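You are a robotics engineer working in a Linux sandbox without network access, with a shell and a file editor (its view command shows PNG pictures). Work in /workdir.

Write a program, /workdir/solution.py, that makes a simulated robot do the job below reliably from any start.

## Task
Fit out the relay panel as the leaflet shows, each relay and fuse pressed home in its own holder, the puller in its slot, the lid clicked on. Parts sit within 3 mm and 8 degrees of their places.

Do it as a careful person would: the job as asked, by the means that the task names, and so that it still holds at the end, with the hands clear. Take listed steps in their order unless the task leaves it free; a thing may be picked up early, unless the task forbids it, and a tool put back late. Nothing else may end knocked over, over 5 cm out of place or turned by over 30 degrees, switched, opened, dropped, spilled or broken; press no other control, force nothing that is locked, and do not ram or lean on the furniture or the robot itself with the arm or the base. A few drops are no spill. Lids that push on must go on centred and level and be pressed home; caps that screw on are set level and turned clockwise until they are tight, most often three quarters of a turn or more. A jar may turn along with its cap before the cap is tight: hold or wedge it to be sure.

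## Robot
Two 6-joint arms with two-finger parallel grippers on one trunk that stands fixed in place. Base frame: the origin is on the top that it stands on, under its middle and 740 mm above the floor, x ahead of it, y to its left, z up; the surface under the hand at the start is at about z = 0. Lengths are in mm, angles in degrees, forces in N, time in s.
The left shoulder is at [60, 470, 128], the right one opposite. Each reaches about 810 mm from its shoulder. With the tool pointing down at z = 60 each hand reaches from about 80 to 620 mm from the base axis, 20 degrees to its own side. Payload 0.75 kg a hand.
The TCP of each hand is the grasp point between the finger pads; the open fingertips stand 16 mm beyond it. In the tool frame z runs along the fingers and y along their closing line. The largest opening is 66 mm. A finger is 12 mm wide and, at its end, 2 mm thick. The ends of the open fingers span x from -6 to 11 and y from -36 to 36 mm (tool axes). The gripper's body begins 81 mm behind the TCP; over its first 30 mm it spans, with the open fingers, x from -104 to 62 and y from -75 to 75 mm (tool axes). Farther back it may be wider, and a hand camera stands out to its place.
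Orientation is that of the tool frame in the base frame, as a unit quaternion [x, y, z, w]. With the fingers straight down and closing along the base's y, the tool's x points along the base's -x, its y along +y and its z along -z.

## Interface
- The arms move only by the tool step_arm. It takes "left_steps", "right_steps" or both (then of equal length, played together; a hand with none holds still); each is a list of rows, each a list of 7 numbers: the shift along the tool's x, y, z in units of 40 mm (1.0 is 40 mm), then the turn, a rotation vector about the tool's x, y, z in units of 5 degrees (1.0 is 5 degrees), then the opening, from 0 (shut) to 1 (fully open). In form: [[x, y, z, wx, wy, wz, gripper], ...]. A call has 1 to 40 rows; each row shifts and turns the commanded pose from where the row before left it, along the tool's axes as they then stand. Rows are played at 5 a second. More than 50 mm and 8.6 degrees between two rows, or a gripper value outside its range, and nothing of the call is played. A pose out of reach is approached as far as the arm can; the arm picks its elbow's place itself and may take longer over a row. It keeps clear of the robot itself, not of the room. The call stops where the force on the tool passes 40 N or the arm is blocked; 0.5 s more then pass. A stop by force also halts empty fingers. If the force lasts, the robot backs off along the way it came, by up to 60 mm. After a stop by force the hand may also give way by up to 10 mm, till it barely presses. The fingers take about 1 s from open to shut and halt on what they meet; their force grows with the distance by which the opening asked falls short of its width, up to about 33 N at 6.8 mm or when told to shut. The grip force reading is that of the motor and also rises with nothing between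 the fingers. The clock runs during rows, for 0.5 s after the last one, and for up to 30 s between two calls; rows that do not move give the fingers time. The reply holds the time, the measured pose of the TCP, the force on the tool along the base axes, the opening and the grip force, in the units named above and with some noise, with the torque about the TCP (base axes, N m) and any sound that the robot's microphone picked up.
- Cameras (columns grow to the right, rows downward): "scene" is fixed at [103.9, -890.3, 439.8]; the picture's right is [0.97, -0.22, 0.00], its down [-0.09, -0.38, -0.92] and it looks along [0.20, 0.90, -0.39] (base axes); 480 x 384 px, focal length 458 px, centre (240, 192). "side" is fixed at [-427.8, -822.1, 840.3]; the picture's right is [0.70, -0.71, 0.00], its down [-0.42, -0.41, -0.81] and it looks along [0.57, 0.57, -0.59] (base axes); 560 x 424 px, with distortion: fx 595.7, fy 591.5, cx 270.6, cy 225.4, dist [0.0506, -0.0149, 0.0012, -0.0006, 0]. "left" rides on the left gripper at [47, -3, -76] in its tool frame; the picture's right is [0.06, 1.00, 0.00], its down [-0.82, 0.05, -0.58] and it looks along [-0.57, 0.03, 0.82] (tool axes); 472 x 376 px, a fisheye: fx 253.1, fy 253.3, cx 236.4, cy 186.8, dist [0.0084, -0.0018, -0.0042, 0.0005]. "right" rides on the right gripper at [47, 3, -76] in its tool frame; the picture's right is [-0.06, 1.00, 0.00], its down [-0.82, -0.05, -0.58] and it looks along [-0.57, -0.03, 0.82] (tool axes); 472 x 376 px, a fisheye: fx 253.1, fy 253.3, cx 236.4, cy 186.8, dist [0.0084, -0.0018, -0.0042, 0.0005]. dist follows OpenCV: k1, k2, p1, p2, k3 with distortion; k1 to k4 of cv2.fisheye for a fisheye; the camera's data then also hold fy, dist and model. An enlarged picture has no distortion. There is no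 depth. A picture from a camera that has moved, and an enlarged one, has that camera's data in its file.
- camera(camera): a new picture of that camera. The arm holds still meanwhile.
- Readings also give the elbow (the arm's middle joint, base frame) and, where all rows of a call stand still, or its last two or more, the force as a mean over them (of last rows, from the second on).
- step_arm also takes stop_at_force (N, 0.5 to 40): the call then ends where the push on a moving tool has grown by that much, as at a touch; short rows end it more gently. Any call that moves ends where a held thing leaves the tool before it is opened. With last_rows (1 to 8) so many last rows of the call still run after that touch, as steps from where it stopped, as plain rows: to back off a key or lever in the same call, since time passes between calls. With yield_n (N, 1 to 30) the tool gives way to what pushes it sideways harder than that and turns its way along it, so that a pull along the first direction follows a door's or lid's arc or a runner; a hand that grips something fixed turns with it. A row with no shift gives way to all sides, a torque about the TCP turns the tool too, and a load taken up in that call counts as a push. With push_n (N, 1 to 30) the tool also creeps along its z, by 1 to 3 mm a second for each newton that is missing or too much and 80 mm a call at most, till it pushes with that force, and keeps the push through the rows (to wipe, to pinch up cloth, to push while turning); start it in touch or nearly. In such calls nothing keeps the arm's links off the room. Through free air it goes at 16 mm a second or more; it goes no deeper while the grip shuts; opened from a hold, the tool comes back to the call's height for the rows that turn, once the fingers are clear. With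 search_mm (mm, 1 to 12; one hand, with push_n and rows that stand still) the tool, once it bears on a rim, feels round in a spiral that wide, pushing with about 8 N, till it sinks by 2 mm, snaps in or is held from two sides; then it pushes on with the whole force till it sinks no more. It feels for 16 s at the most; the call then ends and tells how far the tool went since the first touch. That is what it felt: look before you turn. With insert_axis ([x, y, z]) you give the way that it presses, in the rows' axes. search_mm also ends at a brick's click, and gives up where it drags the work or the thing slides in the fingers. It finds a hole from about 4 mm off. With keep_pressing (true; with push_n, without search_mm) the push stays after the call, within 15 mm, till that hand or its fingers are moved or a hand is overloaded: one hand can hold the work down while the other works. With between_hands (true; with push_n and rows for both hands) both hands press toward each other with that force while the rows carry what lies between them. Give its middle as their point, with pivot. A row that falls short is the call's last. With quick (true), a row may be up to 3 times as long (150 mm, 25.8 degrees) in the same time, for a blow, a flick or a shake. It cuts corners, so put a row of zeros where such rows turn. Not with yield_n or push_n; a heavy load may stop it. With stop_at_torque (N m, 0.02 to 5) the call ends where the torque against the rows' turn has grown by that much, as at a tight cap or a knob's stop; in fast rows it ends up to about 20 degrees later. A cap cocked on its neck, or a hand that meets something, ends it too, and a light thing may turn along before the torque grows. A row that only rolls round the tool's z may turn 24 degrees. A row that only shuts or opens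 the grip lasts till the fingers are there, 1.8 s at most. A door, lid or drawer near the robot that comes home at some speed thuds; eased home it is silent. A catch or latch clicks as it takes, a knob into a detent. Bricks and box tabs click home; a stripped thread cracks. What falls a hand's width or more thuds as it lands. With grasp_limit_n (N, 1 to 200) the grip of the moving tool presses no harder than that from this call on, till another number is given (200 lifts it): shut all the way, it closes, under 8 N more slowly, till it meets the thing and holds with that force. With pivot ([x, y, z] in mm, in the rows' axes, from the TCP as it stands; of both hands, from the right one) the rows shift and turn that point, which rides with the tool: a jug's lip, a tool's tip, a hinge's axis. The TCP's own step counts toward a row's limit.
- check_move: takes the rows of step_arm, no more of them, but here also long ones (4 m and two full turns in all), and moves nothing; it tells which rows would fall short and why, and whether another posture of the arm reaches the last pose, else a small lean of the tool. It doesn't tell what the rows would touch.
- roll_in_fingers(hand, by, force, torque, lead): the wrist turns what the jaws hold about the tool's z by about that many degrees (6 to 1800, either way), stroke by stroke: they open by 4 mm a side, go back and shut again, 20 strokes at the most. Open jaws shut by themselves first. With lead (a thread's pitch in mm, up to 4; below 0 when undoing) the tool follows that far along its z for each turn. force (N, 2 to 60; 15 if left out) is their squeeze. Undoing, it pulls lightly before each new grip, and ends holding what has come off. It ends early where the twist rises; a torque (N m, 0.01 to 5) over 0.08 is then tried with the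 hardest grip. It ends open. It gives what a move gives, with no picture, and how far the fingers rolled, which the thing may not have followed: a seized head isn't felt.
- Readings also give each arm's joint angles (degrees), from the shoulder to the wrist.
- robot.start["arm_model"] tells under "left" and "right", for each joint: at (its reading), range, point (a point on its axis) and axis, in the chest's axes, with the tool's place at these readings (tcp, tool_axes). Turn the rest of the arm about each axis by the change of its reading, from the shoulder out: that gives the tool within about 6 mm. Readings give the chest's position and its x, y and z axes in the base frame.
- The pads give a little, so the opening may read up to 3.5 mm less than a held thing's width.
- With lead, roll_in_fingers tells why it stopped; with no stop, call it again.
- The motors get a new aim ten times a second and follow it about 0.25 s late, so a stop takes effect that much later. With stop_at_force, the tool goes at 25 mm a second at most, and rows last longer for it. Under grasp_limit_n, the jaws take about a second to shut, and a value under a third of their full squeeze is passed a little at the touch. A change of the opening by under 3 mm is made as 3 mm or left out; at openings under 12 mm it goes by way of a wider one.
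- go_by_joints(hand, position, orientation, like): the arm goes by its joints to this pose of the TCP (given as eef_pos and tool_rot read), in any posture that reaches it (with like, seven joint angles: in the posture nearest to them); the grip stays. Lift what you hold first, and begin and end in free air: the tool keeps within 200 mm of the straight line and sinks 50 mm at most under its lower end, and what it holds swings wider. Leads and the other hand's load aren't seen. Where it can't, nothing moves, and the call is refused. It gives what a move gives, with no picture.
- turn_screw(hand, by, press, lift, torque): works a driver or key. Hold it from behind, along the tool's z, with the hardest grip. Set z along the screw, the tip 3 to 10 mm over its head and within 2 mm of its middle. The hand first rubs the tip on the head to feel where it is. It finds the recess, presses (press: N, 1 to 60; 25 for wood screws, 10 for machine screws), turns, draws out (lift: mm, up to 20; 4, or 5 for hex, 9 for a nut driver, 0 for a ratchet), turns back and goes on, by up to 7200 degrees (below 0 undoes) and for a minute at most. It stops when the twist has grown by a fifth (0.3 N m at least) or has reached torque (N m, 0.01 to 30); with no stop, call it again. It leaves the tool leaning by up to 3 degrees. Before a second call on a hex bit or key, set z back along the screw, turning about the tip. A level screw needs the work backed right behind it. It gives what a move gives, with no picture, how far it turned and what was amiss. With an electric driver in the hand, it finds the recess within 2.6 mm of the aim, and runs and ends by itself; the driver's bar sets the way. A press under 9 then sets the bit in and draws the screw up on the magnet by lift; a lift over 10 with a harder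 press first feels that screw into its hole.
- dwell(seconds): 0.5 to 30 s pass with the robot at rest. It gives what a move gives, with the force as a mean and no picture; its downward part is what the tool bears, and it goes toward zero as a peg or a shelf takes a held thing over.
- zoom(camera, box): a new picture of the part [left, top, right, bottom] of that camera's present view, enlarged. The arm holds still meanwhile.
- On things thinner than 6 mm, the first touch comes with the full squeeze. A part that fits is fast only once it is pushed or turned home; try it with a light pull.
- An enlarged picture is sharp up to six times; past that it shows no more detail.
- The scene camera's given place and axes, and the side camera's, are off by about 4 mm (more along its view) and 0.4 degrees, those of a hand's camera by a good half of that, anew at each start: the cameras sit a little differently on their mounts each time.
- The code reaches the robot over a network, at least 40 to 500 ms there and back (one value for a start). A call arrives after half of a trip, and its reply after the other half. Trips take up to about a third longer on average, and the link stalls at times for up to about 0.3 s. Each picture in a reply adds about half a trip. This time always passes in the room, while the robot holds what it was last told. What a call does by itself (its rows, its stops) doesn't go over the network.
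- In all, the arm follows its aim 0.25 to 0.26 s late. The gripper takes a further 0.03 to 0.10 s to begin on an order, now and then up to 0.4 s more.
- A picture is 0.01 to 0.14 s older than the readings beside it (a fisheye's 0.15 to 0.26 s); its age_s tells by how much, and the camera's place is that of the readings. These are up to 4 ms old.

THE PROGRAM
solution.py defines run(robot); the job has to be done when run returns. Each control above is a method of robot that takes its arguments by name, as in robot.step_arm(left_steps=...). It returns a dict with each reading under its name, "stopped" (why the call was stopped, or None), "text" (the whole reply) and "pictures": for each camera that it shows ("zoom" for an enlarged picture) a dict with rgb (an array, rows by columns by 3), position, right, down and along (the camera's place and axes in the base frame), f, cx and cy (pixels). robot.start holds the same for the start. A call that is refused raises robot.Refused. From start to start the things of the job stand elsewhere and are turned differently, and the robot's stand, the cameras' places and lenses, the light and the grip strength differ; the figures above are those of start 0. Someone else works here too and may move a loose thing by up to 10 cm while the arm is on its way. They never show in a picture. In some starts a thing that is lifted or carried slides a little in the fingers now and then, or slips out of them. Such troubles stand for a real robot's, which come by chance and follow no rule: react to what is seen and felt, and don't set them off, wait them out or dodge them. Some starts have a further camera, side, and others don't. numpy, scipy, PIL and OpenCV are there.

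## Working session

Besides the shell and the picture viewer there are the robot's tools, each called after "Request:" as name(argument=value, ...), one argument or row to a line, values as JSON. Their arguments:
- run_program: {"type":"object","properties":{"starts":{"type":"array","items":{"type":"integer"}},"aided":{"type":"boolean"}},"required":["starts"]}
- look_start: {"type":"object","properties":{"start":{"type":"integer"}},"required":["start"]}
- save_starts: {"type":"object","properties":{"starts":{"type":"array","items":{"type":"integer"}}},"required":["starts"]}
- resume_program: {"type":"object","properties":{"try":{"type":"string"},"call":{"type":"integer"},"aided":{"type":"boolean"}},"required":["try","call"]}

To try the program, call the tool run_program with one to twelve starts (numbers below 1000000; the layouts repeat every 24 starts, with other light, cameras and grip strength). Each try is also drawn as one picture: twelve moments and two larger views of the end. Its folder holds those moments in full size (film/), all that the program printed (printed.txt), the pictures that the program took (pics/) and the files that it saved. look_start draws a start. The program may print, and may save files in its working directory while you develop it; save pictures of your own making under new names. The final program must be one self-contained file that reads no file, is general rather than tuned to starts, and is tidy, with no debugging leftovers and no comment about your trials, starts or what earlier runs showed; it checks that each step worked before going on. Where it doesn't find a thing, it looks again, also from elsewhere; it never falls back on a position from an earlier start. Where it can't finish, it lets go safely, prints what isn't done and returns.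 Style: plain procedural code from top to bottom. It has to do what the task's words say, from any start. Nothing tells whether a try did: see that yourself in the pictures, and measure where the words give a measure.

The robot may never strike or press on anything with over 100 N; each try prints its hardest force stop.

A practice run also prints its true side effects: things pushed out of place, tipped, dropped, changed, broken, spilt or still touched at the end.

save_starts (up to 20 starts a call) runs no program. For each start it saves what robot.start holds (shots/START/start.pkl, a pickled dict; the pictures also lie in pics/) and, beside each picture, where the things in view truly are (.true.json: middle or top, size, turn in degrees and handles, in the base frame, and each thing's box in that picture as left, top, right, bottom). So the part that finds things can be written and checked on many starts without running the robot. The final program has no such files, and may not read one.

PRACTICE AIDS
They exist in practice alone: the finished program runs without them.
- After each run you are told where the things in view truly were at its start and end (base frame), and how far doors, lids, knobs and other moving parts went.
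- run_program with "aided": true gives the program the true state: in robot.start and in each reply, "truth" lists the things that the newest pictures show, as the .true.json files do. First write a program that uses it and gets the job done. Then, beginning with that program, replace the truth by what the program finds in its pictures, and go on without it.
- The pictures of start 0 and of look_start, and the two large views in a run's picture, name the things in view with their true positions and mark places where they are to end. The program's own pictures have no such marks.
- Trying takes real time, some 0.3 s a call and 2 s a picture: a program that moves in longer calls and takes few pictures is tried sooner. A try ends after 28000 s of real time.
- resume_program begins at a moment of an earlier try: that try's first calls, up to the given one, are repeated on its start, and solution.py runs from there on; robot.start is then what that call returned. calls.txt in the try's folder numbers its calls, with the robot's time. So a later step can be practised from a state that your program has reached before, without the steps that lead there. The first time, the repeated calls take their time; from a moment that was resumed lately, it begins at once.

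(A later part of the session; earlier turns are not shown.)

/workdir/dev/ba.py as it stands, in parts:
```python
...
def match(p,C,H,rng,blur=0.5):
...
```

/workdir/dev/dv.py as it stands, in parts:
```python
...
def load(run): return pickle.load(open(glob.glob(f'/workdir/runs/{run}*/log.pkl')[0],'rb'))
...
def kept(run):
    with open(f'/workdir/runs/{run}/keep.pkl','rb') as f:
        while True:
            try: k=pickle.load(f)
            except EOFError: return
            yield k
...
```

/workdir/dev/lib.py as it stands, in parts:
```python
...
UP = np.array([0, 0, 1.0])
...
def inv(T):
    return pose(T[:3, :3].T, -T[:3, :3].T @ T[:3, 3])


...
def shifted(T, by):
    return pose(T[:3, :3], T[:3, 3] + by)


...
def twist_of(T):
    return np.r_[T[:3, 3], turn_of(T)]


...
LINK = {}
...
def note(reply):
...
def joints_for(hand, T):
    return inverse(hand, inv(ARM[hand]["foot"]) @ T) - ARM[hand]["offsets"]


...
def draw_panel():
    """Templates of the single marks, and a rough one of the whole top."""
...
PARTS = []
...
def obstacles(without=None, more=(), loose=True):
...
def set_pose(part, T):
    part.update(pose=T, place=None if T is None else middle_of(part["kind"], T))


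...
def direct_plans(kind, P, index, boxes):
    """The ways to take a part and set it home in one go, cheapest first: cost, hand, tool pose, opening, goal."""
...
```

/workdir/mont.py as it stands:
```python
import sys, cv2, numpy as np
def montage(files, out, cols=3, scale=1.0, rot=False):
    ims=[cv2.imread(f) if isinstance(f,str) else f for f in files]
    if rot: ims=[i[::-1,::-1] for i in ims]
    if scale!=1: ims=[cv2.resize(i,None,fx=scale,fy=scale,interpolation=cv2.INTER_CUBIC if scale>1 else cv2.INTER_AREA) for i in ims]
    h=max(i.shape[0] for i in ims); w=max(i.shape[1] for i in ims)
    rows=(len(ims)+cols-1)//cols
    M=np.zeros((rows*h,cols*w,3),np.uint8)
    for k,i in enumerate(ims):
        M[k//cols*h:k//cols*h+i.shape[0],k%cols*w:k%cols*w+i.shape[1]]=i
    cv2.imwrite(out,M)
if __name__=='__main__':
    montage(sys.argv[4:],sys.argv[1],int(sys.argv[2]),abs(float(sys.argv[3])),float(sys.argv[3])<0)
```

Request:
run_program(
  starts=[0,1,2,3,4,5,6,7,8,9,10,11],
)

```text
start 0: the program ran to its end; ended at 2563 s after 1870 calls; force stops 0; side effects: none; picture: runs/033_start0/film.png
truly, at the start (base frame, mm): fuse puller middle [253.0, 169.0, 22.0], turned -90.0 degrees; black relay middle [113.0, -308.0, 14.0], turned 94.0 degrees; yellow relay middle [329.0, -166.0, 20.0], turned -77.0 degrees; grey relay middle [150.0, 24.0, 14.0], turned 129.0 degrees; small brown relay middle [443.0, -183.0, 8.0], turned -4.0 degrees; small blue relay middle [378.0, -448.0, 8.0], turned -29.0 degrees; large blue fuse middle [412.0, -346.0, 4.0], turned -99.0 degrees; large orange fuse middle [163.0, -374.0, 4.0], turned -78.0 degrees; large red fuse middle [375.0, -227.0, 4.0], turned 143.0 degrees; large green fuse middle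 [399.0, -100.0, 4.0], turned -52.0 degrees; small orange fuse middle [279.0, 383.0, 3.0], turned -108.0 degrees; small red fuse middle [122.0, 339.0, 3.0], turned -132.0 degrees; small blue fuse middle [420.0, 13.0, 3.0], turned 62.0 degrees; small yellow fuse middle [107.0, 131.0, 3.0], turned 59.0 degrees; small red fuse middle [172.0, -122.0, 3.0], turned -139.0 degrees; small green fuse middle [454.0, -97.0, 3.0], turned 70.0 degrees
truly, at the end (base frame, mm): fuse puller middle [291.0, -124.0, 38.0], turned -90.0 degrees; black relay middle [333.0, 54.0, 42.0], turned -90.0 degrees; yellow relay middle [333.0, 7.0, 42.0], turned -90.0 degrees; grey relay middle [333.0, -40.0, 42.0], turned -90.0 degrees; small brown relay middle [333.0, -81.0, 42.0], turned 180.0 degrees; small blue relay middle [333.0, -118.0, 42.0], turned 180.0 degrees; large blue fuse middle [291.0, 52.0, 39.0], turned 90.0 degrees; large orange fuse middle [291.0, 6.0, 38.0], turned 90.0 degrees; large red fuse middle [291.0, -40.0, 39.0], turned -90.0 degrees; large green fuse middle [291.0, -86.0, 39.0], turned -90.0 degrees; small orange fuse middle [256.0, 62.0, 37.0], turned 0.0 degrees; small red fuse middle [256.0, 39.0, 37.0], turned 0.0 degrees; small blue fuse middle [255.0, 16.0, 37.0], turned 0.0 degrees; small yellow fuse middle [256.0, -7.0, 37.0], turned 0.0 degrees; small red fuse middle [256.0, -30.0, 37.0], turned 180.0 degrees; small green fuse middle [256.0, -53.0, 37.0], turned 180.0 degrees
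The panel is fitted out and closed.
calls 1870 clock 2563 real 3032 cpu 152

start 1: the program ran to its end; ended at 3364 s after 1981 calls; force stops 0; side effects: none; picture: runs/033_start1/film.png
truly, at the start (base frame, mm): fuse puller middle [277.0, 267.0, 22.0], turned -91.0 degrees; black relay middle [240.0, -76.0, 24.0], turned -146.0 degrees; yellow relay middle [235.0, -381.0, 14.0], turned -82.0 degrees; grey relay middle [360.0, -115.0, 14.0], turned 22.0 degrees; small brown relay middle [155.0, -21.0, 8.0], turned 31.0 degrees; small blue relay middle [456.0, 10.0, 8.0], turned 142.0 degrees; large blue fuse middle [76.0, -112.0, 4.0], turned 168.0 degrees; large orange fuse middle [163.0, 52.0, 4.0], turned -4.0 degrees; large red fuse middle [452.0, -153.0, 4.0], turned 159.0 degrees; large green fuse middle [387.0, -284.0, 4.0], turned 2.0 degrees; small orange fuse middle [132.0, 196.0, 3.0], turned -172.0 degrees; small red fuse middle [106.0, 263.0, 3.0], turned -56.0 degrees; small blue fuse middle [162.0, 133.0, 3.0], turned -150.0 degrees; small yellow fuse middle [227.0, 338.0, 3.0], turned 142.0 degrees; small red fuse middle [183.0, 259.0, 3.0], turned 59.0 degrees; small green fuse middle [395.0, 12.0, 3.0], turned -174.0 degrees
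truly, at the end (base frame, mm): fuse puller middle [291.0, -24.0, 38.0], turned -90.0 degrees; black relay middle [333.0, 154.0, 42.0], turned -90.0 degrees; yellow relay middle [333.0, 107.0, 42.0], turned -90.0 degrees; grey relay middle [333.0, 59.0, 42.0], turned -90.0 degrees; small brown relay middle [333.0, 19.0, 42.0], turned -180.0 degrees; small blue relay middle [333.0, -18.0, 42.0], turned -180.0 degrees; large blue fuse middle [291.0, 152.0, 39.0], turned 90.0 degrees; large orange fuse middle [291.0, 106.0, 39.0], turned 90.0 degrees; large red fuse middle [291.0, 60.0, 39.0], turned -90.0 degrees; large green fuse middle [291.0, 14.0, 38.0], turned 90.0 degrees; small orange fuse middle [256.0, 162.0, 37.0], turned 0.0 degrees; small red fuse middle [256.0, 70.0, 37.0], turned 0.0 degrees; small blue fuse middle [256.0, 116.0, 37.0], turned 180.0 degrees; small yellow fuse middle [256.0, 93.0, 37.0], turned 0.0 degrees; small red fuse middle [256.0, 139.0, 37.0], turned 0.0 degrees; small green fuse middle [256.0, 47.0, 37.0], turned 0.0 degrees
The panel is fitted out and closed.
calls 1981 clock 3364 real 3646 cpu 182

start 2: the program ran to its end; ended at 2462 s after 1470 calls; force stops 0; side effects: none; picture: runs/033_start2/film.png
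truly, at the start (base frame, mm): fuse puller middle [289.0, 183.0, 22.0], turned -85.0 degrees; black relay middle [168.0, -22.0, 14.0], turned -121.0 degrees; yellow relay middle [188.0, -365.0, 14.0], turned -138.0 degrees; grey relay middle [382.0, -272.0, 14.0], turned -55.0 degrees; small brown relay middle [135.0, -234.0, 8.0], turned 21.0 degrees; small blue relay middle [438.0, -356.0, 8.0], turned 98.0 degrees; large blue fuse middle [427.0, -55.0, 4.0], turned -132.0 degrees; large orange fuse middle [260.0, -167.0, 10.0], turned 7.0 degrees; large red fuse middle [104.0, -149.0, 4.0], turned -119.0 degrees; large green fuse middle [163.0, -175.0, 4.0], turned 148.0 degrees; small orange fuse middle [180.0, 379.0, 3.0], turned 5.0 degrees; small red fuse middle [468.0, 151.0, 3.0], turned -173.0 degrees; small blue fuse middle [167.0, 238.0, 3.0], turned 77.0 degrees; small yellow fuse middle [463.0, 14.0, 3.0], turned -93.0 degrees; small red fuse middle [444.0, 57.0, 3.0], turned -62.0 degrees; small green fuse middle [136.0, 88.0, 3.0], turned -170.0 degrees
truly, at the end (base frame, mm): fuse puller middle [291.0, -124.0, 38.0], turned -90.0 degrees; black relay middle [333.0, 54.0, 42.0], turned 90.0 degrees; yellow relay middle [333.0, 7.0, 42.0], turned -90.0 degrees; grey relay middle [333.0, -40.0, 42.0], turned -90.0 degrees; small brown relay middle [333.0, -81.0, 42.0], turned -180.0 degrees; small blue relay middle [333.0, -118.0, 42.0], turned -180.0 degrees; large blue fuse middle [291.0, 52.0, 39.0], turned -90.0 degrees; large orange fuse middle [291.0, 5.0, 38.0], turned 90.0 degrees; large red fuse middle [291.0, -40.0, 39.0], turned -90.0 degrees; large green fuse middle [291.0, -86.0, 39.0], turned -90.0 degrees; small orange fuse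 middle [256.0, 62.0, 37.0], turned 0.0 degrees; small red fuse middle [256.0, -30.0, 38.0], turned 0.0 degrees; small blue fuse middle [256.0, 16.0, 37.0], turned 0.0 degrees; small yellow fuse middle [256.0, -7.0, 37.0], turned 0.0 degrees; small red fuse middle [256.0, 39.0, 37.0], turned 0.0 degrees; small green fuse middle [256.0, -53.0, 37.0], turned 0.0 degrees
The panel is fitted out and closed.
calls 1470 clock 2462 real 2769 cpu 101

start 3: the program ran to its end; ended at 3556 s after 2214 calls; force stops 0; side effects: none; picture: runs/033_start3/film.png
truly, at the start (base frame, mm): fuse puller middle [288.0, 249.0, 22.0], turned -83.0 degrees; black relay middle [438.0, -85.0, 14.0], turned 7.0 degrees; yellow relay middle [404.0, -244.0, 14.0], turned -152.0 degrees; grey relay middle [122.0, -255.0, 14.0], turned -12.0 degrees; small brown relay middle [463.0, -212.0, 8.0], turned -73.0 degrees; small blue relay middle [139.0, -330.0, 8.0], turned -116.0 degrees; large blue fuse middle [368.0, -118.0, 4.0], turned 131.0 degrees; large orange fuse middle [175.0, 20.0, 4.0], turned 81.0 degrees; large red fuse middle [149.0, -134.0, 4.0], turned 146.0 degrees; large green fuse middle [335.0, -321.0, 4.0], turned -11.0 degrees; small orange fuse middle [34.0, 236.0, 3.0], turned 103.0 degrees; small red fuse middle [443.0, 112.0, 3.0], turned -32.0 degrees; small blue fuse middle [107.0, 163.0, 3.0], turned -80.0 degrees; small yellow fuse middle [100.0, 239.0, 3.0], turned 119.0 degrees; small red fuse middle [161.0, 130.0, 3.0], turned 94.0 degrees; small green fuse middle [446.0, 51.0, 3.0], turned -82.0 degrees
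truly, at the end (base frame, mm): fuse puller middle [291.0, -24.0, 38.0], turned 90.0 degrees; black relay middle [333.0, 154.0, 42.0], turned -90.0 degrees; yellow relay middle [333.0, 107.0, 42.0], turned -90.0 degrees; grey relay middle [333.0, 60.0, 42.0], turned -90.0 degrees; small brown relay middle [333.0, 19.0, 42.0], turned 180.0 degrees; small blue relay middle [333.0, -18.0, 42.0], turned 180.0 degrees; large blue fuse middle [291.0, 152.0, 39.0], turned 90.0 degrees; large orange fuse middle [291.0, 106.0, 39.0], turned 90.0 degrees; large red fuse middle [291.0, 60.0, 39.0], turned -90.0 degrees; large green fuse middle [260.0, -121.0, 22.0], turned 57.0 degrees; small orange fuse middle [256.0, 162.0, 37.0], turned 0.0 degrees; small red fuse middle [255.0, 139.0, 37.0], turned 0.0 degrees; small blue fuse middle [256.0, 116.0, 37.0], turned 0.0 degrees; small yellow fuse middle [256.0, 93.0, 37.0], turned 0.0 degrees; small red fuse middle [256.0, 70.0, 37.0], turned 0.0 degrees; small green fuse middle [256.0, 47.0, 37.0], turned 0.0 degrees
Not done: large green fuse, lid
calls 2214 clock 3556 real 3947 cpu 152

start 4: the program ran to its end; ended at 3517 s after 1957 calls; force stops 0; side effects: none; picture: runs/033_start4/film.png
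truly, at the start (base frame, mm): fuse puller middle [248.0, 170.0, 22.0], turned -90.0 degrees; black relay middle [411.0, -185.0, 14.0], turned -20.0 degrees; yellow relay middle [362.0, -402.0, 14.0], turned 92.0 degrees; grey relay middle [168.0, 21.0, 14.0], turned -138.0 degrees; small brown relay middle [121.0, -231.0, 8.0], turned 35.0 degrees; small blue relay middle [184.0, -39.0, 8.0], turned -85.0 degrees; large blue fuse middle [176.0, -338.0, 4.0], turned 75.0 degrees; large orange fuse middle [415.0, -254.0, 4.0], turned 2.0 degrees; large red fuse middle [198.0, -460.0, 4.0], turned 55.0 degrees; large green fuse middle [394.0, -129.0, 4.0], turned -24.0 degrees; small orange fuse middle [304.0, 394.0, 3.0], turned -41.0 degrees; small red fuse middle [72.0, 169.0, 3.0], turned 9.0 degrees; small blue fuse middle [352.0, 157.0, 3.0], turned -133.0 degrees; small yellow fuse middle [98.0, 236.0, 3.0], turned -10.0 degrees; small red fuse middle [336.0, 284.0, 3.0], turned -94.0 degrees; small green fuse middle [391.0, 84.0, 3.0], turned 126.0 degrees
truly, at the end (base frame, mm): fuse puller middle [291.0, -124.0, 38.0], turned -90.0 degrees; black relay middle [333.0, 54.0, 42.0], turned -90.0 degrees; yellow relay middle [333.0, 7.0, 42.0], turned -90.0 degrees; grey relay middle [333.0, -40.0, 42.0], turned 90.0 degrees; small brown relay middle [333.0, -81.0, 42.0], turned 180.0 degrees; small blue relay middle [333.0, -118.0, 42.0], turned -180.0 degrees; large blue fuse middle [291.0, 52.0, 39.0], turned -90.0 degrees; large orange fuse middle [291.0, 5.0, 39.0], turned -90.0 degrees; large red fuse middle [291.0, -41.0, 39.0], turned -90.0 degrees; large green fuse middle [291.0, -86.0, 39.0], turned -90.0 degrees; small orange fuse middle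 [256.0, 62.0, 37.0], turned 0.0 degrees; small red fuse middle [256.0, -30.0, 37.0], turned 0.0 degrees; small blue fuse middle [256.0, 16.0, 37.0], turned 0.0 degrees; small yellow fuse middle [256.0, -7.0, 38.0], turned 0.0 degrees; small red fuse middle [256.0, 39.0, 37.0], turned 0.0 degrees; small green fuse middle [256.0, -53.0, 37.0], turned 0.0 degrees
The panel is fitted out and closed.
calls 1957 clock 3517 real 3787 cpu 168

start 5: the program ran to its end; ended at 2179 s after 1672 calls; force stops 0; side effects: none; picture: runs/033_start5/film.png
truly, at the start (base frame, mm): fuse puller middle [273.0, 195.0, 22.0], turned -93.0 degrees; black relay middle [162.0, -142.0, 14.0], turned 169.0 degrees; yellow relay middle [433.0, -366.0, 14.0], turned -120.0 degrees; grey relay middle [444.0, -424.0, 14.0], turned -159.0 degrees; small brown relay middle [61.0, -267.0, 8.0], turned -157.0 degrees; small blue relay middle [371.0, -421.0, 8.0], turned 43.0 degrees; large blue fuse middle [367.0, -336.0, 4.0], turned -156.0 degrees; large orange fuse middle [154.0, -344.0, 4.0], turned 91.0 degrees; large red fuse middle [379.0, -252.0, 4.0], turned -167.0 degrees; large green fuse middle [434.0, -237.0, 4.0], turned -139.0 degrees; small orange fuse middle [192.0, 286.0, 3.0], turned -128.0 degrees; small red fuse middle [106.0, 78.0, 3.0], turned -41.0 degrees; small blue fuse middle [251.0, 122.0, 6.0], turned -142.0 degrees; small yellow fuse middle [154.0, 214.0, 3.0], turned -77.0 degrees; small red fuse middle [410.0, 31.0, 3.0], turned -130.0 degrees; small green fuse middle [427.0, 81.0, 3.0], turned -175.0 degrees
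truly, at the end (base frame, mm): fuse puller middle [291.0, -124.0, 38.0], turned -90.0 degrees; black relay middle [333.0, 54.0, 42.0], turned -90.0 degrees; yellow relay middle [333.0, 7.0, 42.0], turned -90.0 degrees; grey relay middle [333.0, -40.0, 42.0], turned -90.0 degrees; small brown relay middle [333.0, -81.0, 42.0], turned 180.0 degrees; small blue relay middle [333.0, -118.0, 42.0], turned -180.0 degrees; large blue fuse middle [291.0, 51.0, 39.0], turned 90.0 degrees; large orange fuse middle [291.0, 6.0, 39.0], turned 90.0 degrees; large red fuse middle [291.0, -41.0, 39.0], turned -90.0 degrees; large green fuse middle [291.0, -87.0, 39.0], turned -90.0 degrees; small orange fuse middle [256.0, 62.0, 37.0], turned 0.0 degrees; small red fuse middle [255.0, 39.0, 37.0], turned 0.0 degrees; small blue fuse middle [256.0, -99.0, 37.0], turned 0.0 degrees; small yellow fuse middle [256.0, -7.0, 37.0], turned 0.0 degrees; small red fuse middle [256.0, -30.0, 37.0], turned 0.0 degrees; small green fuse middle [256.0, -53.0, 37.0], turned 0.0 degrees
The panel is fitted out and closed.
calls 1672 clock 2179 real 2617 cpu 106

start 6: the program ran to its end; ended at 5259 s after 2890 calls; force stops 0; side effects: panel puller is still touched; picture: runs/033_start6/film.png
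truly, at the start (base frame, mm): fuse puller middle [253.0, 269.0, 22.0], turned -90.0 degrees; black relay middle [410.0, -87.0, 14.0], turned -24.0 degrees; yellow relay middle [442.0, -232.0, 14.0], turned -86.0 degrees; grey relay middle [361.0, -144.0, 14.0], turned 113.0 degrees; small brown relay middle [414.0, -174.0, 8.0], turned 99.0 degrees; small blue relay middle [94.0, 46.0, 8.0], turned -69.0 degrees; large blue fuse middle [409.0, -321.0, 4.0], turned 23.0 degrees; large orange fuse middle [420.0, 62.0, 4.0], turned 82.0 degrees; large red fuse middle [388.0, -429.0, 4.0], turned 140.0 degrees; large green fuse middle [123.0, 129.0, 4.0], turned -53.0 degrees; small orange fuse middle [181.0, 89.0, 3.0], turned 28.0 degrees; small red fuse middle [215.0, 138.0, 5.0], turned -89.0 degrees; small blue fuse middle [200.0, 233.0, 3.0], turned 108.0 degrees; small yellow fuse middle [56.0, 150.0, 3.0], turned 155.0 degrees; small red fuse middle [416.0, 119.0, 3.0], turned -159.0 degrees; small green fuse middle [462.0, 271.0, 3.0], turned -156.0 degrees
truly, at the end (base frame, mm): fuse puller middle [372.0, -219.0, 19.0], turned -171.0 degrees; black relay middle [333.0, 154.0, 42.0], turned -90.0 degrees; yellow relay middle [333.0, 107.0, 42.0], turned -90.0 degrees; grey relay middle [333.0, 60.0, 42.0], turned -90.0 degrees; small brown relay middle [333.0, 19.0, 42.0], turned -180.0 degrees; small blue relay middle [333.0, -18.0, 42.0], turned 180.0 degrees; large blue fuse middle [291.0, 152.0, 39.0], turned 90.0 degrees; large orange fuse middle [291.0, 106.0, 39.0], turned -90.0 degrees; large red fuse middle [291.0, 60.0, 38.0], turned -90.0 degrees; large green fuse middle [291.0, 14.0, 40.0], turned -90.0 degrees; small blue fuse middle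 [256.0, 116.0, 37.0], turned 0.0 degrees; small yellow fuse middle [256.0, 93.0, 37.0], turned 0.0 degrees; small red fuse middle [256.0, 139.0, 37.0], turned 0.0 degrees; small green fuse middle [256.0, 47.0, 37.0], turned 0.0 degrees; small white fuse middle [256.0, 24.0, 37.0], turned 0.0 degrees; small blue fuse middle [256.0, 1.0, 37.0], turned 0.0 degrees
late
calls 2891 clock 5259 real 6301 cpu 1324

start 7: the program ran to its end; ended at 2569 s after 1734 calls; force stops 0; side effects: none; picture: runs/033_start7/film.png
truly, at the start (base frame, mm): fuse puller middle [229.0, 89.0, 22.0], turned -89.0 degrees; black relay middle [203.0, -8.0, 14.0], turned 134.0 degrees; yellow relay middle [395.0, -465.0, 14.0], turned 96.0 degrees; grey relay middle [433.0, -141.0, 14.0], turned -1.0 degrees; small brown relay middle [62.0, -311.0, 8.0], turned 72.0 degrees; small blue relay middle [142.0, -284.0, 8.0], turned -84.0 degrees; large blue fuse middle [299.0, -218.0, 10.0], turned -152.0 degrees; large orange fuse middle [100.0, -208.0, 4.0], turned -148.0 degrees; large red fuse middle [166.0, -213.0, 4.0], turned 22.0 degrees; large green fuse middle [200.0, -311.0, 4.0], turned -116.0 degrees; small orange fuse middle [369.0, 73.0, 3.0], turned -110.0 degrees; small red fuse middle [125.0, -20.0, 3.0], turned 141.0 degrees; small blue fuse middle [177.0, 240.0, 3.0], turned 92.0 degrees; small yellow fuse middle [294.0, 367.0, 3.0], turned 51.0 degrees; small red fuse middle [76.0, -4.0, 3.0], turned -165.0 degrees; small green fuse middle [434.0, -47.0, 3.0], turned -119.0 degrees
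truly, at the end (base frame, mm): fuse puller middle [291.0, -174.0, 38.0], turned -89.0 degrees; black relay middle [333.0, 3.0, 42.0], turned -90.0 degrees; yellow relay middle [333.0, -43.0, 42.0], turned -90.0 degrees; grey relay middle [333.0, -90.0, 42.0], turned -90.0 degrees; small brown relay middle [333.0, -131.0, 42.0], turned -180.0 degrees; small blue relay middle [333.0, -168.0, 42.0], turned 180.0 degrees; large blue fuse middle [291.0, 2.0, 39.0], turned -90.0 degrees; large orange fuse middle [291.0, -44.0, 39.0], turned -90.0 degrees; large red fuse middle [291.0, -90.0, 39.0], turned -90.0 degrees; large green fuse middle [291.0, -136.0, 39.0], turned -90.0 degrees; small orange fuse middle [256.0, 12.0, 37.0], turned 0.0 degrees; small red fuse middle [256.0, -80.0, 37.0], turned 0.0 degrees; small blue fuse middle [256.0, -34.0, 37.0], turned 0.0 degrees; small yellow fuse middle [256.0, -57.0, 37.0], turned 0.0 degrees; small red fuse middle [256.0, -11.0, 37.0], turned 0.0 degrees; small green fuse middle [256.0, -103.0, 37.0], turned 180.0 degrees
The panel is fitted out and closed.
calls 1734 clock 2569 real 2937 cpu 126

start 8: the program ran to its end; ended at 2312 s after 2093 calls; force stops 0; side effects: none; picture: runs/033_start8/film.png
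truly, at the start (base frame, mm): fuse puller middle [253.0, 169.0, 22.0], turned -90.0 degrees; black relay middle [74.0, -306.0, 14.0], turned 169.0 degrees; yellow relay middle [174.0, -169.0, 14.0], turned 123.0 degrees; grey relay middle [443.0, -98.0, 14.0], turned 110.0 degrees; small brown relay middle [118.0, -74.0, 8.0], turned 97.0 degrees; small blue relay middle [62.0, -217.0, 8.0], turned -19.0 degrees; large blue fuse middle [211.0, -414.0, 4.0], turned 92.0 degrees; large orange fuse middle [439.0, 9.0, 4.0], turned -80.0 degrees; large red fuse middle [414.0, -278.0, 4.0], turned 147.0 degrees; large green fuse middle [357.0, -337.0, 4.0], turned -24.0 degrees; small orange fuse middle [165.0, 163.0, 3.0], turned 86.0 degrees; small red fuse middle [457.0, 65.0, 3.0], turned 127.0 degrees; small blue fuse middle [379.0, -112.0, 6.0], turned 13.0 degrees; small yellow fuse middle [331.0, 412.0, 3.0], turned 86.0 degrees; small red fuse middle [178.0, 427.0, 3.0], turned -79.0 degrees; small green fuse middle [78.0, 194.0, 3.0], turned -168.0 degrees
truly, at the end (base frame, mm): fuse puller middle [291.0, -124.0, 38.0], turned -90.0 degrees; black relay middle [333.0, 54.0, 42.0], turned -90.0 degrees; yellow relay middle [333.0, 6.0, 42.0], turned -90.0 degrees; grey relay middle [333.0, -40.0, 42.0], turned -90.0 degrees; small brown relay middle [333.0, -81.0, 42.0], turned 180.0 degrees; small blue relay middle [333.0, -118.0, 42.0], turned 180.0 degrees; large blue fuse middle [291.0, 52.0, 39.0], turned -90.0 degrees; large orange fuse middle [291.0, 6.0, 39.0], turned -90.0 degrees; large red fuse middle [291.0, -40.0, 39.0], turned -90.0 degrees; large green fuse middle [291.0, -86.0, 38.0], turned 90.0 degrees; small orange fuse middle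 [256.0, 62.0, 37.0], turned 0.0 degrees; small red fuse middle [256.0, 39.0, 37.0], turned 0.0 degrees; small blue fuse middle [256.0, -99.0, 37.0], turned 180.0 degrees; small yellow fuse middle [256.0, -7.0, 37.0], turned 0.0 degrees; small red fuse middle [178.0, 427.0, 3.0], turned -79.0 degrees; small green fuse middle [256.0, -53.0, 37.0], turned 0.0 degrees
Not done: small red fuse, lid
calls 2093 clock 2312 real 2888 cpu 101

start 9: the program ran to its end; ended at 3237 s after 2498 calls; force stops 0; side effects: none; picture: runs/033_start9/film.png
truly, at the start (base frame, mm): fuse puller middle [253.0, 278.0, 22.0], turned -96.0 degrees; black relay middle [412.0, 139.0, 14.0], turned -109.0 degrees; yellow relay middle [136.0, -229.0, 14.0], turned -164.0 degrees; grey relay middle [415.0, -42.0, 14.0], turned -138.0 degrees; small brown relay middle [429.0, -249.0, 8.0], turned -57.0 degrees; small blue relay middle [343.0, -80.0, 13.0], turned -28.0 degrees; large blue fuse middle [517.0, -268.0, 4.0], turned 51.0 degrees; large orange fuse middle [166.0, -56.0, 4.0], turned 67.0 degrees; large red fuse middle [225.0, -72.0, 13.0], turned -155.0 degrees; large green fuse middle [351.0, -388.0, 4.0], turned -86.0 degrees; small orange fuse middle [190.0, 407.0, 3.0], turned -7.0 degrees; small red fuse middle [115.0, 141.0, 3.0], turned -66.0 degrees; small blue fuse middle [182.0, 17.0, 3.0], turned -1.0 degrees; small yellow fuse middle [152.0, 76.0, 3.0], turned -60.0 degrees; small red fuse middle [197.0, 95.0, 3.0], turned 60.0 degrees; small green fuse middle [85.0, 293.0, 3.0], turned 4.0 degrees
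truly, at the end (base frame, mm): fuse puller middle [291.0, -24.0, 38.0], turned 90.0 degrees; black relay middle [333.0, 154.0, 42.0], turned 90.0 degrees; yellow relay middle [333.0, 107.0, 42.0], turned -90.0 degrees; grey relay middle [333.0, 60.0, 42.0], turned -90.0 degrees; small brown relay middle [333.0, 19.0, 42.0], turned -180.0 degrees; small blue relay middle [333.0, -18.0, 42.0], turned -180.0 degrees; large blue fuse middle [291.0, 152.0, 39.0], turned 90.0 degrees; large orange fuse middle [85.0, 55.0, 4.0], turned 130.0 degrees; large red fuse middle [291.0, 60.0, 39.0], turned 90.0 degrees; large green fuse middle [291.0, 14.0, 39.0], turned -90.0 degrees; small orange fuse middle [256.0, 162.0, 37.0], turned 0.0 degrees; small red fuse middle [256.0, 139.0, 37.0], turned 0.0 degrees; small blue fuse middle [256.0, 1.0, 37.0], turned -180.0 degrees; small yellow fuse middle [256.0, 93.0, 37.0], turned 180.0 degrees; small red fuse middle [256.0, 70.0, 37.0], turned 0.0 degrees; small green fuse middle [256.0, 47.0, 37.0], turned 0.0 degrees
Not done: large orange fuse, lid
calls 2498 clock 3237 real 3677 cpu 193

start 10: the program ran to its end; ended at 2685 s after 1902 calls; force stops 0; side effects: none; picture: runs/033_start10/film.png
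truly, at the start (base frame, mm): fuse puller middle [253.0, 169.0, 22.0], turned -90.0 degrees; black relay middle [63.0, -315.0, 14.0], turned -117.0 degrees; yellow relay middle [398.0, -414.0, 14.0], turned -59.0 degrees; grey relay middle [436.0, -497.0, 14.0], turned 64.0 degrees; small brown relay middle [122.0, -262.0, 8.0], turned 12.0 degrees; small blue relay middle [408.0, -297.0, 8.0], turned 162.0 degrees; large blue fuse middle [178.0, -218.0, 4.0], turned -92.0 degrees; large orange fuse middle [391.0, -24.0, 4.0], turned 94.0 degrees; large red fuse middle [150.0, 10.0, 4.0], turned -138.0 degrees; large green fuse middle [189.0, -358.0, 4.0], turned 92.0 degrees; small orange fuse middle [252.0, 390.0, 3.0], turned 30.0 degrees; small blue fuse middle [173.0, 178.0, 3.0], turned 171.0 degrees; small yellow fuse middle [401.0, 140.0, 3.0], turned -13.0 degrees; small red fuse middle [199.0, 10.0, 3.0], turned 177.0 degrees; small green fuse middle [359.0, 363.0, 3.0], turned 172.0 degrees; small white fuse middle [166.0, 285.0, 3.0], turned -175.0 degrees
truly, at the end (base frame, mm): fuse puller middle [291.0, -124.0, 38.0], turned -90.0 degrees; black relay middle [333.0, 54.0, 42.0], turned 90.0 degrees; yellow relay middle [333.0, 6.0, 42.0], turned -90.0 degrees; grey relay middle [333.0, -40.0, 42.0], turned -90.0 degrees; small brown relay middle [333.0, -81.0, 42.0], turned 180.0 degrees; small blue relay middle [333.0, -118.0, 42.0], turned 180.0 degrees; large blue fuse middle [291.0, 51.0, 39.0], turned 90.0 degrees; large orange fuse middle [291.0, 6.0, 39.0], turned 90.0 degrees; large red fuse middle [291.0, -40.0, 39.0], turned -90.0 degrees; large green fuse middle [291.0, -86.0, 38.0], turned -90.0 degrees; small red fuse middle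 [255.0, 39.0, 37.0], turned 0.0 degrees; small blue fuse middle [256.0, 16.0, 37.0], turned 0.0 degrees; small yellow fuse middle [256.0, -7.0, 38.0], turned 0.0 degrees; small red fuse middle [256.0, -30.0, 37.0], turned 180.0 degrees; small green fuse middle [256.0, -53.0, 37.0], turned 0.0 degrees; small white fuse middle [256.0, -76.0, 37.0], turned 0.0 degrees
The panel is fitted out and closed.
calls 1902 clock 2685 real 3081 cpu 144

start 11: the program ran to its end; ended at 3526 s after 2286 calls; force stops 0; side effects: none; picture: runs/033_start11/film.png
truly, at the start (base frame, mm): fuse puller middle [253.0, 169.0, 22.0], turned -90.0 degrees; black relay middle [381.0, -495.0, 14.0], turned 7.0 degrees; yellow relay middle [393.0, -407.0, 14.0], turned -65.0 degrees; grey relay middle [412.0, -166.0, 14.0], turned -84.0 degrees; small brown relay middle [465.0, -438.0, 8.0], turned -114.0 degrees; small blue relay middle [173.0, -113.0, 8.0], turned -68.0 degrees; large blue fuse middle [163.0, -197.0, 4.0], turned -53.0 degrees; large orange fuse middle [169.0, -322.0, 4.0], turned -167.0 degrees; large red fuse middle [393.0, -242.0, 4.0], turned 2.0 degrees; large green fuse middle [188.0, -405.0, 4.0], turned -170.0 degrees; small orange fuse middle [426.0, -31.0, 3.0], turned -3.0 degrees; small red fuse middle [181.0, 46.0, 3.0], turned 58.0 degrees; small blue fuse middle [109.0, 279.0, 3.0], turned -70.0 degrees; small yellow fuse middle [389.0, 23.0, 3.0], turned 97.0 degrees; small red fuse middle [95.0, 120.0, 3.0], turned -80.0 degrees; small green fuse middle [251.0, 109.0, 9.0], turned -73.0 degrees
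truly, at the end (base frame, mm): fuse puller middle [291.0, -124.0, 38.0], turned -90.0 degrees; black relay middle [333.0, 54.0, 42.0], turned -90.0 degrees; yellow relay middle [333.0, 7.0, 42.0], turned -90.0 degrees; grey relay middle [333.0, -40.0, 42.0], turned -90.0 degrees; small brown relay middle [333.0, -81.0, 42.0], turned -180.0 degrees; small blue relay middle [333.0, -118.0, 42.0], turned 180.0 degrees; large blue fuse middle [291.0, 52.0, 39.0], turned -90.0 degrees; large orange fuse middle [455.0, -419.0, 4.0], turned -150.0 degrees; large red fuse middle [291.0, -40.0, 39.0], turned -90.0 degrees; large green fuse middle [291.0, -86.0, 39.0], turned -90.0 degrees; small orange fuse middle [256.0, 62.0, 37.0], turned 180.0 degrees; small red fuse middle [256.0, 39.0, 37.0], turned 0.0 degrees; small blue fuse middle [256.0, 16.0, 37.0], turned 0.0 degrees; small yellow fuse middle [256.0, -7.0, 37.0], turned 0.0 degrees; small red fuse middle [256.0, -30.0, 38.0], turned 0.0 degrees; small green fuse middle [256.0, -53.0, 37.0], turned 0.0 degrees
Not done: large orange fuse, lid
calls 2286 clock 3526 real 4080 cpu 321
```

View /workdir/runs/033_start2/film.png

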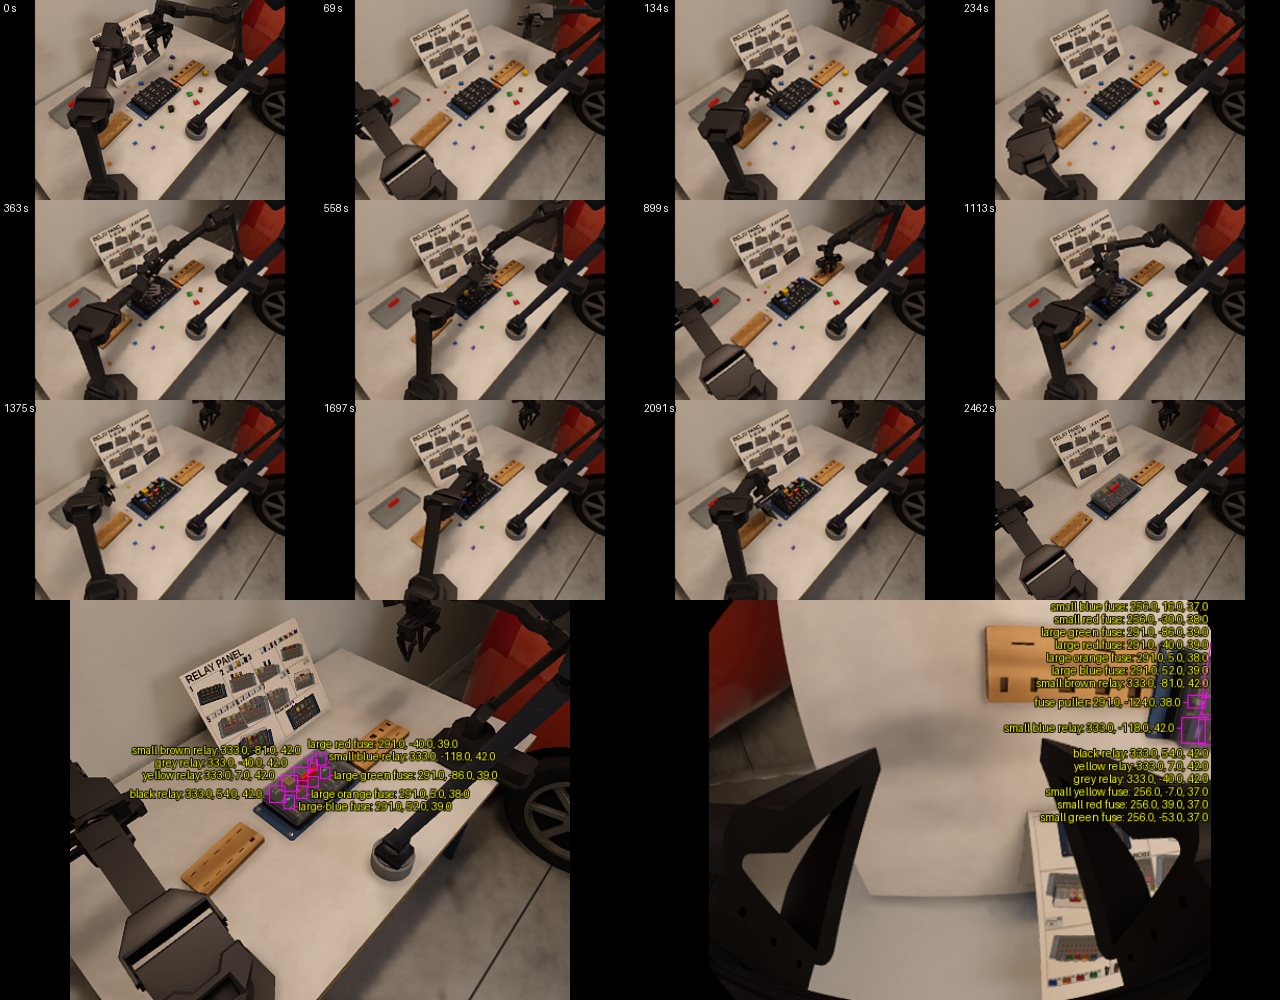

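```bash
cd /workdir/dev; cat > sm.py <<'EOF'
import sys,re,glob
# one line per start: per part calls and events
for d in sorted(glob.glob(f'/workdir/runs/{sys.argv[1]}_start*'),key=lambda s:int(s.split('start')[1])):
    out=[]; cur=None
    for l in open(d+'/trace.txt'):
        m=re.match(r'(\d+)/\d+ (.*)',l)
        if not m: continue
        t=m.group(2); w=t.split()[0]
        if w=='=====': cur=[t.split()[1],'']; out.append(cur); continue
        if cur is None: continue
        c={'move':'m','direct':'D','work':'w','press':'p','SURVEY':'S','LOST':'L','drag':'g','CRASH':'!','STOP':'X','REFUSED':'R'}.get(w,'')
        if w=='take' and 'False' in t: c='f'
        if w=='SOUND' and 'pop' in t: c='P'
        if w=='SOUND' and 'thud' in t: c='T'
        cur[1]+=c
    print(d.split('start')[1],' '.join(f'{a}:{b}' for a,b in out if b not in ('Dw','mDw','Dwp','mDwp')))
EOF
python3 sm.py 033
```

```text
0 3:mSDw 5:mDmDwXp 6:gmmmDw 10:mXLmDwp 12:SDwp 14:mDwwp 18:Dww
1 0:SmmDwp 6:mDDwp 13:Sg 16:Dwwwp 17:mDww 13:mDwpmDwp
2 11:Dww
3 8:mDmDmDmDmDmD 17:mDDmDw 8:mDmDXTLSmDmDmmDm
4 0:mSDwp 5:mDDw 6:mDXTLSmDwp 13:mDwww 15:SmDw
5 8:mDwwp 12:mDww 14:Dwwp
6 0:mDDfmfDfDfmfDfDfmfDfD 2:SS 4:mSmmmmmmmmmmm 8:mmmmmmmmmmmm 18:mmmmmmmmmmmm 0:mfmDwp 2:SDw 18:m
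7 1:mSDwp 3:gmDw 7:Dww 11:mDwwp 17:mDwpgmDwp
8 0:gDw 6:mDww 7:mDwpp 10:mDwwwp 13: 16:gDwpmDwp 18:Dwww 13:
9 6:mDDmDDDmDDDm 9:mXmXmXmXmXmDwp 16:mDwwp 6:DDDmDDDmDDDm
10 0:ggmXLSmDwp 5:mDwXp 6:mDww 7:XXXRRRXRRRRRRXRRRRRRRRXXXRRRRRRRXRRRXRRRXRRXXXmDw 15:SmDDwp
11 2:mSmDwp 5:mDwwp 6:mDmDmDmDmDmD 11:mXLmDwp 12:gmDwXwp 16:SmDw 6:mDmDmDmDmDmD
```

```bash
cd /workdir/dev; cat > tr.sh <<'EOF'
#!/bin/bash
# tr.sh folder index count [occurrence]
awk -v p="===== $2 " -v o=${4:-1} 'index($0,p){c++} c>=o' /workdir/runs/$1/trace.txt | grep -v -e ' there [01]\.[6-9]' -e ' there 1' -e width | sed 's/STOP.*limit at/STOP/; s/(the readings.*//; s/  */ /g; s/\[ /[/g; s/ \]/]/g; s/ heard 0//; s/^\([0-9]*\)\/[0-9]*/\1/' | cut -c1-150 | head -$3
EOF
echo 3; ./tr.sh 033_start3 8 16; echo 9;  ./tr.sh 033_start9 6 18; echo 11; ./tr.sh 033_start11 6 16; echo 8; ./tr.sh 033_start8 13 3
```

```text
3
709 ===== 8 large green fuse
714 see maxi green 1.41 0.35 [335. -328.2 4.2]
714 move right 10.74 3.21 0 [268. -240.9 21.4]
724 take right True [-0.4 0.3 0.8] 44.40
742 see maxi green 1.40 0.34 [267.8 -241.2 22.4]
742 direct right 2.58 64
762 take right True [-0.9 0.6 1.6] 39.20
781 see maxi green 1.23 0.21 [435.7 -448.6 5.1]
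781 move right 7.99 0.10 0 [258. -258.4 21.4]
793 take right True [0.3 -0.2 0.] 39.20
806 see maxi green 1.41 0.38 [257.9 -258. 22.]
806 direct right 2.64 63
819 take right True [0.1 1.5 2.] 39.20
832 see maxi green 1.46 0.36 [95.6 -244.1 4.3]
834 move right 9.22 1.40 42 [262. -201.4 21.4]
847 take right True [0.5 0.1 0.9] 39.20
9
572 ===== 6 large orange fuse
577 see maxi orange 1.37 0.35 [171.8 -57.5 5.1]
577 move left 5.99 1.73 15 [114. 216. 4.5]
588 take left True [0.2 -0.7 0.5] 39.20
600 see maxi orange 1.40 0.36 [114.6 216.9 5.1]
600 direct left 1.57 52
616 take left True [0.8 -0.4 1.3] 39.20
628 see maxi orange 1.32 0.36 [90.1 72.6 4.5]
628 direct left 1.91 52
649 take left True [0.2 0.4 1.5] 39.20
662 see maxi orange 1.37 0.33 [89.7 192.5 5.9]
662 move left 7.41 1.08 42 [426. 468. 4.5]
672 take left True [1. -0.1 0.5] 39.20
684 see maxi orange 1.22 0.21 [425.6 467.5 3.9]
684 direct left 2.23 52
703 take left True [0.2 -0.2 1.3] 39.20
719 see maxi orange 1.43 0.37 [89.1 192.1 4.8]
719 direct left 1.94 52
11
569 ===== 6 large orange fuse
574 see maxi orange 1.29 0.29 [163.3 -315.9 4.7]
578 move right 9.07 0.18 0 [264. -367.6 21.4]
588 take right True [-0.2 0.2 0.2] 39.20
605 see maxi orange 1.26 0.34 [264. -368.1 21.8]
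605 direct right 3.36 66
621 take right True [-0.5 0.6 1.8] 39.20
634 see maxi orange 1.34 0.27 [433.7 -405.2 3.5]
634 move right 9.98 0.72 0 [266. -372. 21.4]
646 take right True [-0.4 -0.2 0.3] 39.20
662 see maxi orange 1.50 0.36 [266.1 -372.5 22.]
662 direct right 3.44 67
679 take right True [-0.6 0.1 1.5] 39.20
692 see maxi orange 1.41 0.28 [117.3 -223.6 4.4]
694 move right 11.23 1.77 42 [266. -380.7 21.4]
709 take right True [-0.2 0.1 1.] 39.20
8
1100 ===== 13 small red fuse
1104 see mini red 1.39 0.29 [177.1 425.1 2.8]
1364 ===== 14 small green fuse
```

```bash
cd /workdir/dev; python3 - <<'EOF'
from dv import *
import collections
L=pickle.load(open('/workdir/runs/033_start8/log.pkl','rb'))['log']
print(collections.Counter(e['name'] for e in L[1104:1364]))
for e in (L[1105],L[1200],L[1360]): print(e['r']['text'][:700]); print()
EOF
./tr.sh 033_start1 13 12; ./tr.sh 033_start10 7 12
```

```text
Counter({'check_move': 260})
left hand would fall short: row 6 (row 6: the arm would meet the robot's body; short by 88.0 mm and 1.0 degrees; no clear posture reaches the last pose from here; it does with the tool turned by [-3.0, 15.0, -1.0] degrees about the base axes)

left hand would fall short: row 6 (row 6: the arm would meet the robot's body; short by 89.0 mm and 1.0 degrees; another posture of the arm reaches the last pose)

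left hand would fall short: row 6 (row 6: the arm would meet the robot's body; short by 81.0 mm and 1.0 degrees; no clear posture reaches the last pose from here)

1218 ===== 13 small red fuse
1223 see cube yellow 0.80 0.17 [247.2 -106.5 7.9]
1225 see mini orange 0.68 0.07 [235.3 -103.8 0.1]
1229 see mini white 0.10 0.00 [464.8 -146.6 3.9]
1231 see mini white 0.10 0.01 [457.8 -138.4 8.3]
1231 SURVEY
1268 see mini red 0.88 0.08 [294.7 65.7 31.2]
1270 see mini red 0.86 0.01 [294.5 66.2 54.8]
1274 see maxi orange 0.59 0.04 [256.6 154.2 39.7]
1276 see mini red 0.97 0.06 [259.9 139.3 41.5]
1282 drag left [-45. 0. 0.] [1.3 0.6 -4.5]
1287 see maxi blue 0.35 0.03 [235.1 140.8 0.4]
774 ===== 7 large red fuse
775 STOP left_steps None clock: 1126.8 left_eef_pos: [293.3, 67.4, 100.4] left_tool_rot: [0.655, 0.726, -0.19, -0.089] left_contact_force: [1.7, 24.0,
777 STOP left_steps None clock: 1129.1 left_eef_pos: [286.2, 83.5, 101.9] left_tool_rot: [0.619, 0.755, -0.128, -0.176] left_contact_force: [5.1, 19.4
779 STOP left_steps None clock: 1131.5 left_eef_pos: [276.2, 93.4, 105.5] left_tool_rot: [0.65, 0.731, -0.055, -0.201] left_contact_force: [7.5, 15.2,
780 REFUSED resync
781 REFUSED resync
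782 REFUSED resync
783 STOP left_steps None clock: 1133.3 left_eef_pos: [275.9, 89.4, 104.4] left_tool_rot: [0.687, 0.703, -0.046, -0.178] left_contact_force: [16.3, 6.7
784 REFUSED resync
785 REFUSED resync
786 REFUSED resync
787 REFUSED resync
```

```bash
cd /workdir/dev; cat >> dv.py <<'EOF'
def state_at(run,n):
    """restores the last mark before call n and replays looks"""
    K=[k for k in kept(run) if k['n']<=n]; m=[k for k in K if k['name'] in('mark','map')][-1]
    draw_panel(); st=m['st']
    for k,v in st.items():
        if k=='PARTS': PARTS[:]=v
        else: getattr(lib,k).update({a:b.astype(np.float32) if getattr(b,'dtype',0)==np.float16 else b for a,b in v.items()})
    L=pickle.load(open(f'/workdir/runs/{run}/log.pkl','rb'))['log']; LINK.update(heard=[])
    r=[e['r'] for e in L if e['n']<=n and 'left_eef_pos' in e['r']][-1]; note(r)
    return K,L
EOF
python3 - <<'EOF'
from dv import *
for run,n,idx in (('033_start3',742,8),('033_start9',600,6),('033_start11',605,6)):
    K,L=state_at(run,n); f=[k for k in K if k['name']=='look'][-1]['found']
    part=[p for p in PARTS if (p['kind'],p['colour'])==f[:2]][0]; set_pose(part,f[2])
    for c,hand,T,op,goal in direct_plans('maxi',f[2],idx,obstacles(part))[:2]:
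        part['in_hand']=inv(T)@f[2]; G=goal@inv(part['in_hand'])
        print(run,hand,round(c,2))
        for h in (2.5,30,47.5,50.8): print(h,np.degrees(joints_for(hand,shifted(G,UP*h))).round(1))
EOF
```

```text
033_start3 right 2.58
2.5 [ 74.4  34.8  75.6 -27.5  65.7 -91. ]
30 [ 74.4  32.9  73.3 -26.7  69.4 -93.2]
47.5 [ 74.4  32.   71.5 -26.2  71.8 -94.5]
50.8 [ 74.4  31.8  71.1 -26.1  72.3 -94.8]
033_start3 right 2.59
2.5 [ 73.7  34.9  74.7 -25.1  66.2 -93. ]
30 [ 73.7  33.1  72.3 -24.3  70.  -95. ]
47.5 [ 73.7  32.2  70.5 -23.9  72.5 -96.3]
50.8 [ 73.7  32.   70.1 -23.8  73.  -96.5]
033_start9 left 1.57
2.5 [ 74.4  16.1 112.  -48.1  53.  -75.7]
30 [ 74.4  13.1 110.2 -45.5  56.2 -80.1]
47.5 [ 74.4  11.3 108.9 -44.   58.4 -82.7]
50.8 [ 74.4  11.  108.6 -43.8  58.8 -83.2]
033_start9 left 1.91
2.5 [45.5 36.7 74.2 23.7 94.2 40.5]
30 [45.5 34.8 72.  23.9 97.9 42.1]
47.5 [ 45.5  33.8  70.4  24.  100.4  43.2]
50.8 [ 45.5  33.6  70.   24.1 100.8  43.4]
033_start11 right 3.36
2.5 [57.8 52.2 41.8 16.6 97.6 59.3]
30 [ 57.8  51.9  37.3  16.9 102.3  61. ]
47.5 [ 57.7  52.2  33.3  17.3 105.7  62.3]
50.8 [ 57.7  52.3  32.4  17.4 106.4  62.6]
```

```bash
cd /workdir/dev; python3 - <<'EOF'
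from dv import *
st=pickle.load(open('/workdir/shots/0/start.pkl','rb'))
m=st['arm_model']['left']; print([ (j['range']) for j in (m['joints'] if 'joints' in m else m.values()) if isinstance(j,dict)])
for s in range(12):
    k=[k for k in kept(f'033_start{s}') if k['name']=='map'][0]['st']
    print(s,twist_of(k['PANEL']['pose'])[[0,1,5]].round(1),k['ARM']['right']['errors'][:6].round(1),k['ARM']['left']['errors'][:6].round(1))
EOF
grep -h -o "out of reach[^;]*;[^;]*" /workdir/runs/033_start*/calls.txt | head -3; grep -h STOP /workdir/runs/033_start*/trace.txt | grep -v "None clock" | cut -c1-140 | head -20
```

```text
[]
0 [301.5 -30.4   0.2] [ 0.4 -0.2 -0.2 -0.5 -2.2  2. ] [-0.8 -0.2 -0.   2.3 -1.6 -2.5]
1 [298.9  70.2  -0. ] [ 0.4  0.4 -0.1 -1.4 -1.  -0. ] [ 0.8  0.1 -0.5 -2.5 -0.4 -1.1]
2 [298.7 -28.6   0.1] [-0.1  0.1 -0.   0.8 -1.4  0.3] [-0.3  0.4  0.4  0.1 -0.9  3.6]
3 [298.4  68.3  -0.4] [ 0.1 -0.3  0.5 -1.5 -0.7 -2.6] [ 0.5 -0.2 -0.2 -0.8 -1.6 -0.1]
4 [293.  -31.4  -0.6] [-1.6  0.3 -0.5  2.8  2.7 -1.9] [ 0.4  0.2  0.5  0.8 -1.7  0.5]
5 [294.1 -28.7   0.4] [ 1.1  0.3  0.2 -2.3 -1.   1.3] [ 0.1  0.2  0.2 -1.6  1.   1.3]
6 [297.7  74.7   0.7] [-1.   0.3 -0.4  5.1 -2.  -0.3] [-0.9 -0.3  0.1  0.7  0.5 -0.9]
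7 [291.7 -80.9  -0.3] [-1.3  0.4  0.2  3.6  1.2 -2. ] [-0.8 -0.5 -0.2  3.4  0.4 -0.6]
8 [296.4 -31.7  -0.2] [ 1.3 -0.  -0.1 -5.2  0.   2.8] [ 1.   0.5 -0.7 -3.   0.3  1.8]
9 [295.4  69.2  -0.5] [-1.4  0.1  0.2  2.8  0.8 -0.2] [ 0.7  0.1 -0.  -0.7 -1.   1.5]
10 [295.7 -32.2   0.1] [ 1.   0.2 -0.2 -3.  -0.2 -0.9] [-0.9 -0.1 -0.2  2.7  0.3 -0.2]
11 [292.1 -31.   -0.3] [-1.4  0.6  0.4  3.4  0.9 -1.9] [-0.5  0.3 -0.1  2.7  0.3  1.8]
1052/1496 STOP right_steps stopped in row 5 (right hand): the held thing left the tool; the commanded pose is now the measured one clock: 14
122/240 STOP right_steps stopped in row 1 (right hand): the held thing left the tool; the commanded pose is now the measured one clock: 239.
1217/1900 STOP left_steps stopped in row 6 (left hand): the held thing left the tool; the commanded pose is now the measured one clock: 1899
1935/3101 STOP right_steps stopped in row 12 (right hand): the held thing left the tool; the commanded pose is now the measured one clock: 3
675/1288 STOP right_steps stopped in row 11 (right hand): the held thing left the tool; the commanded pose is now the measured one clock: 12
```

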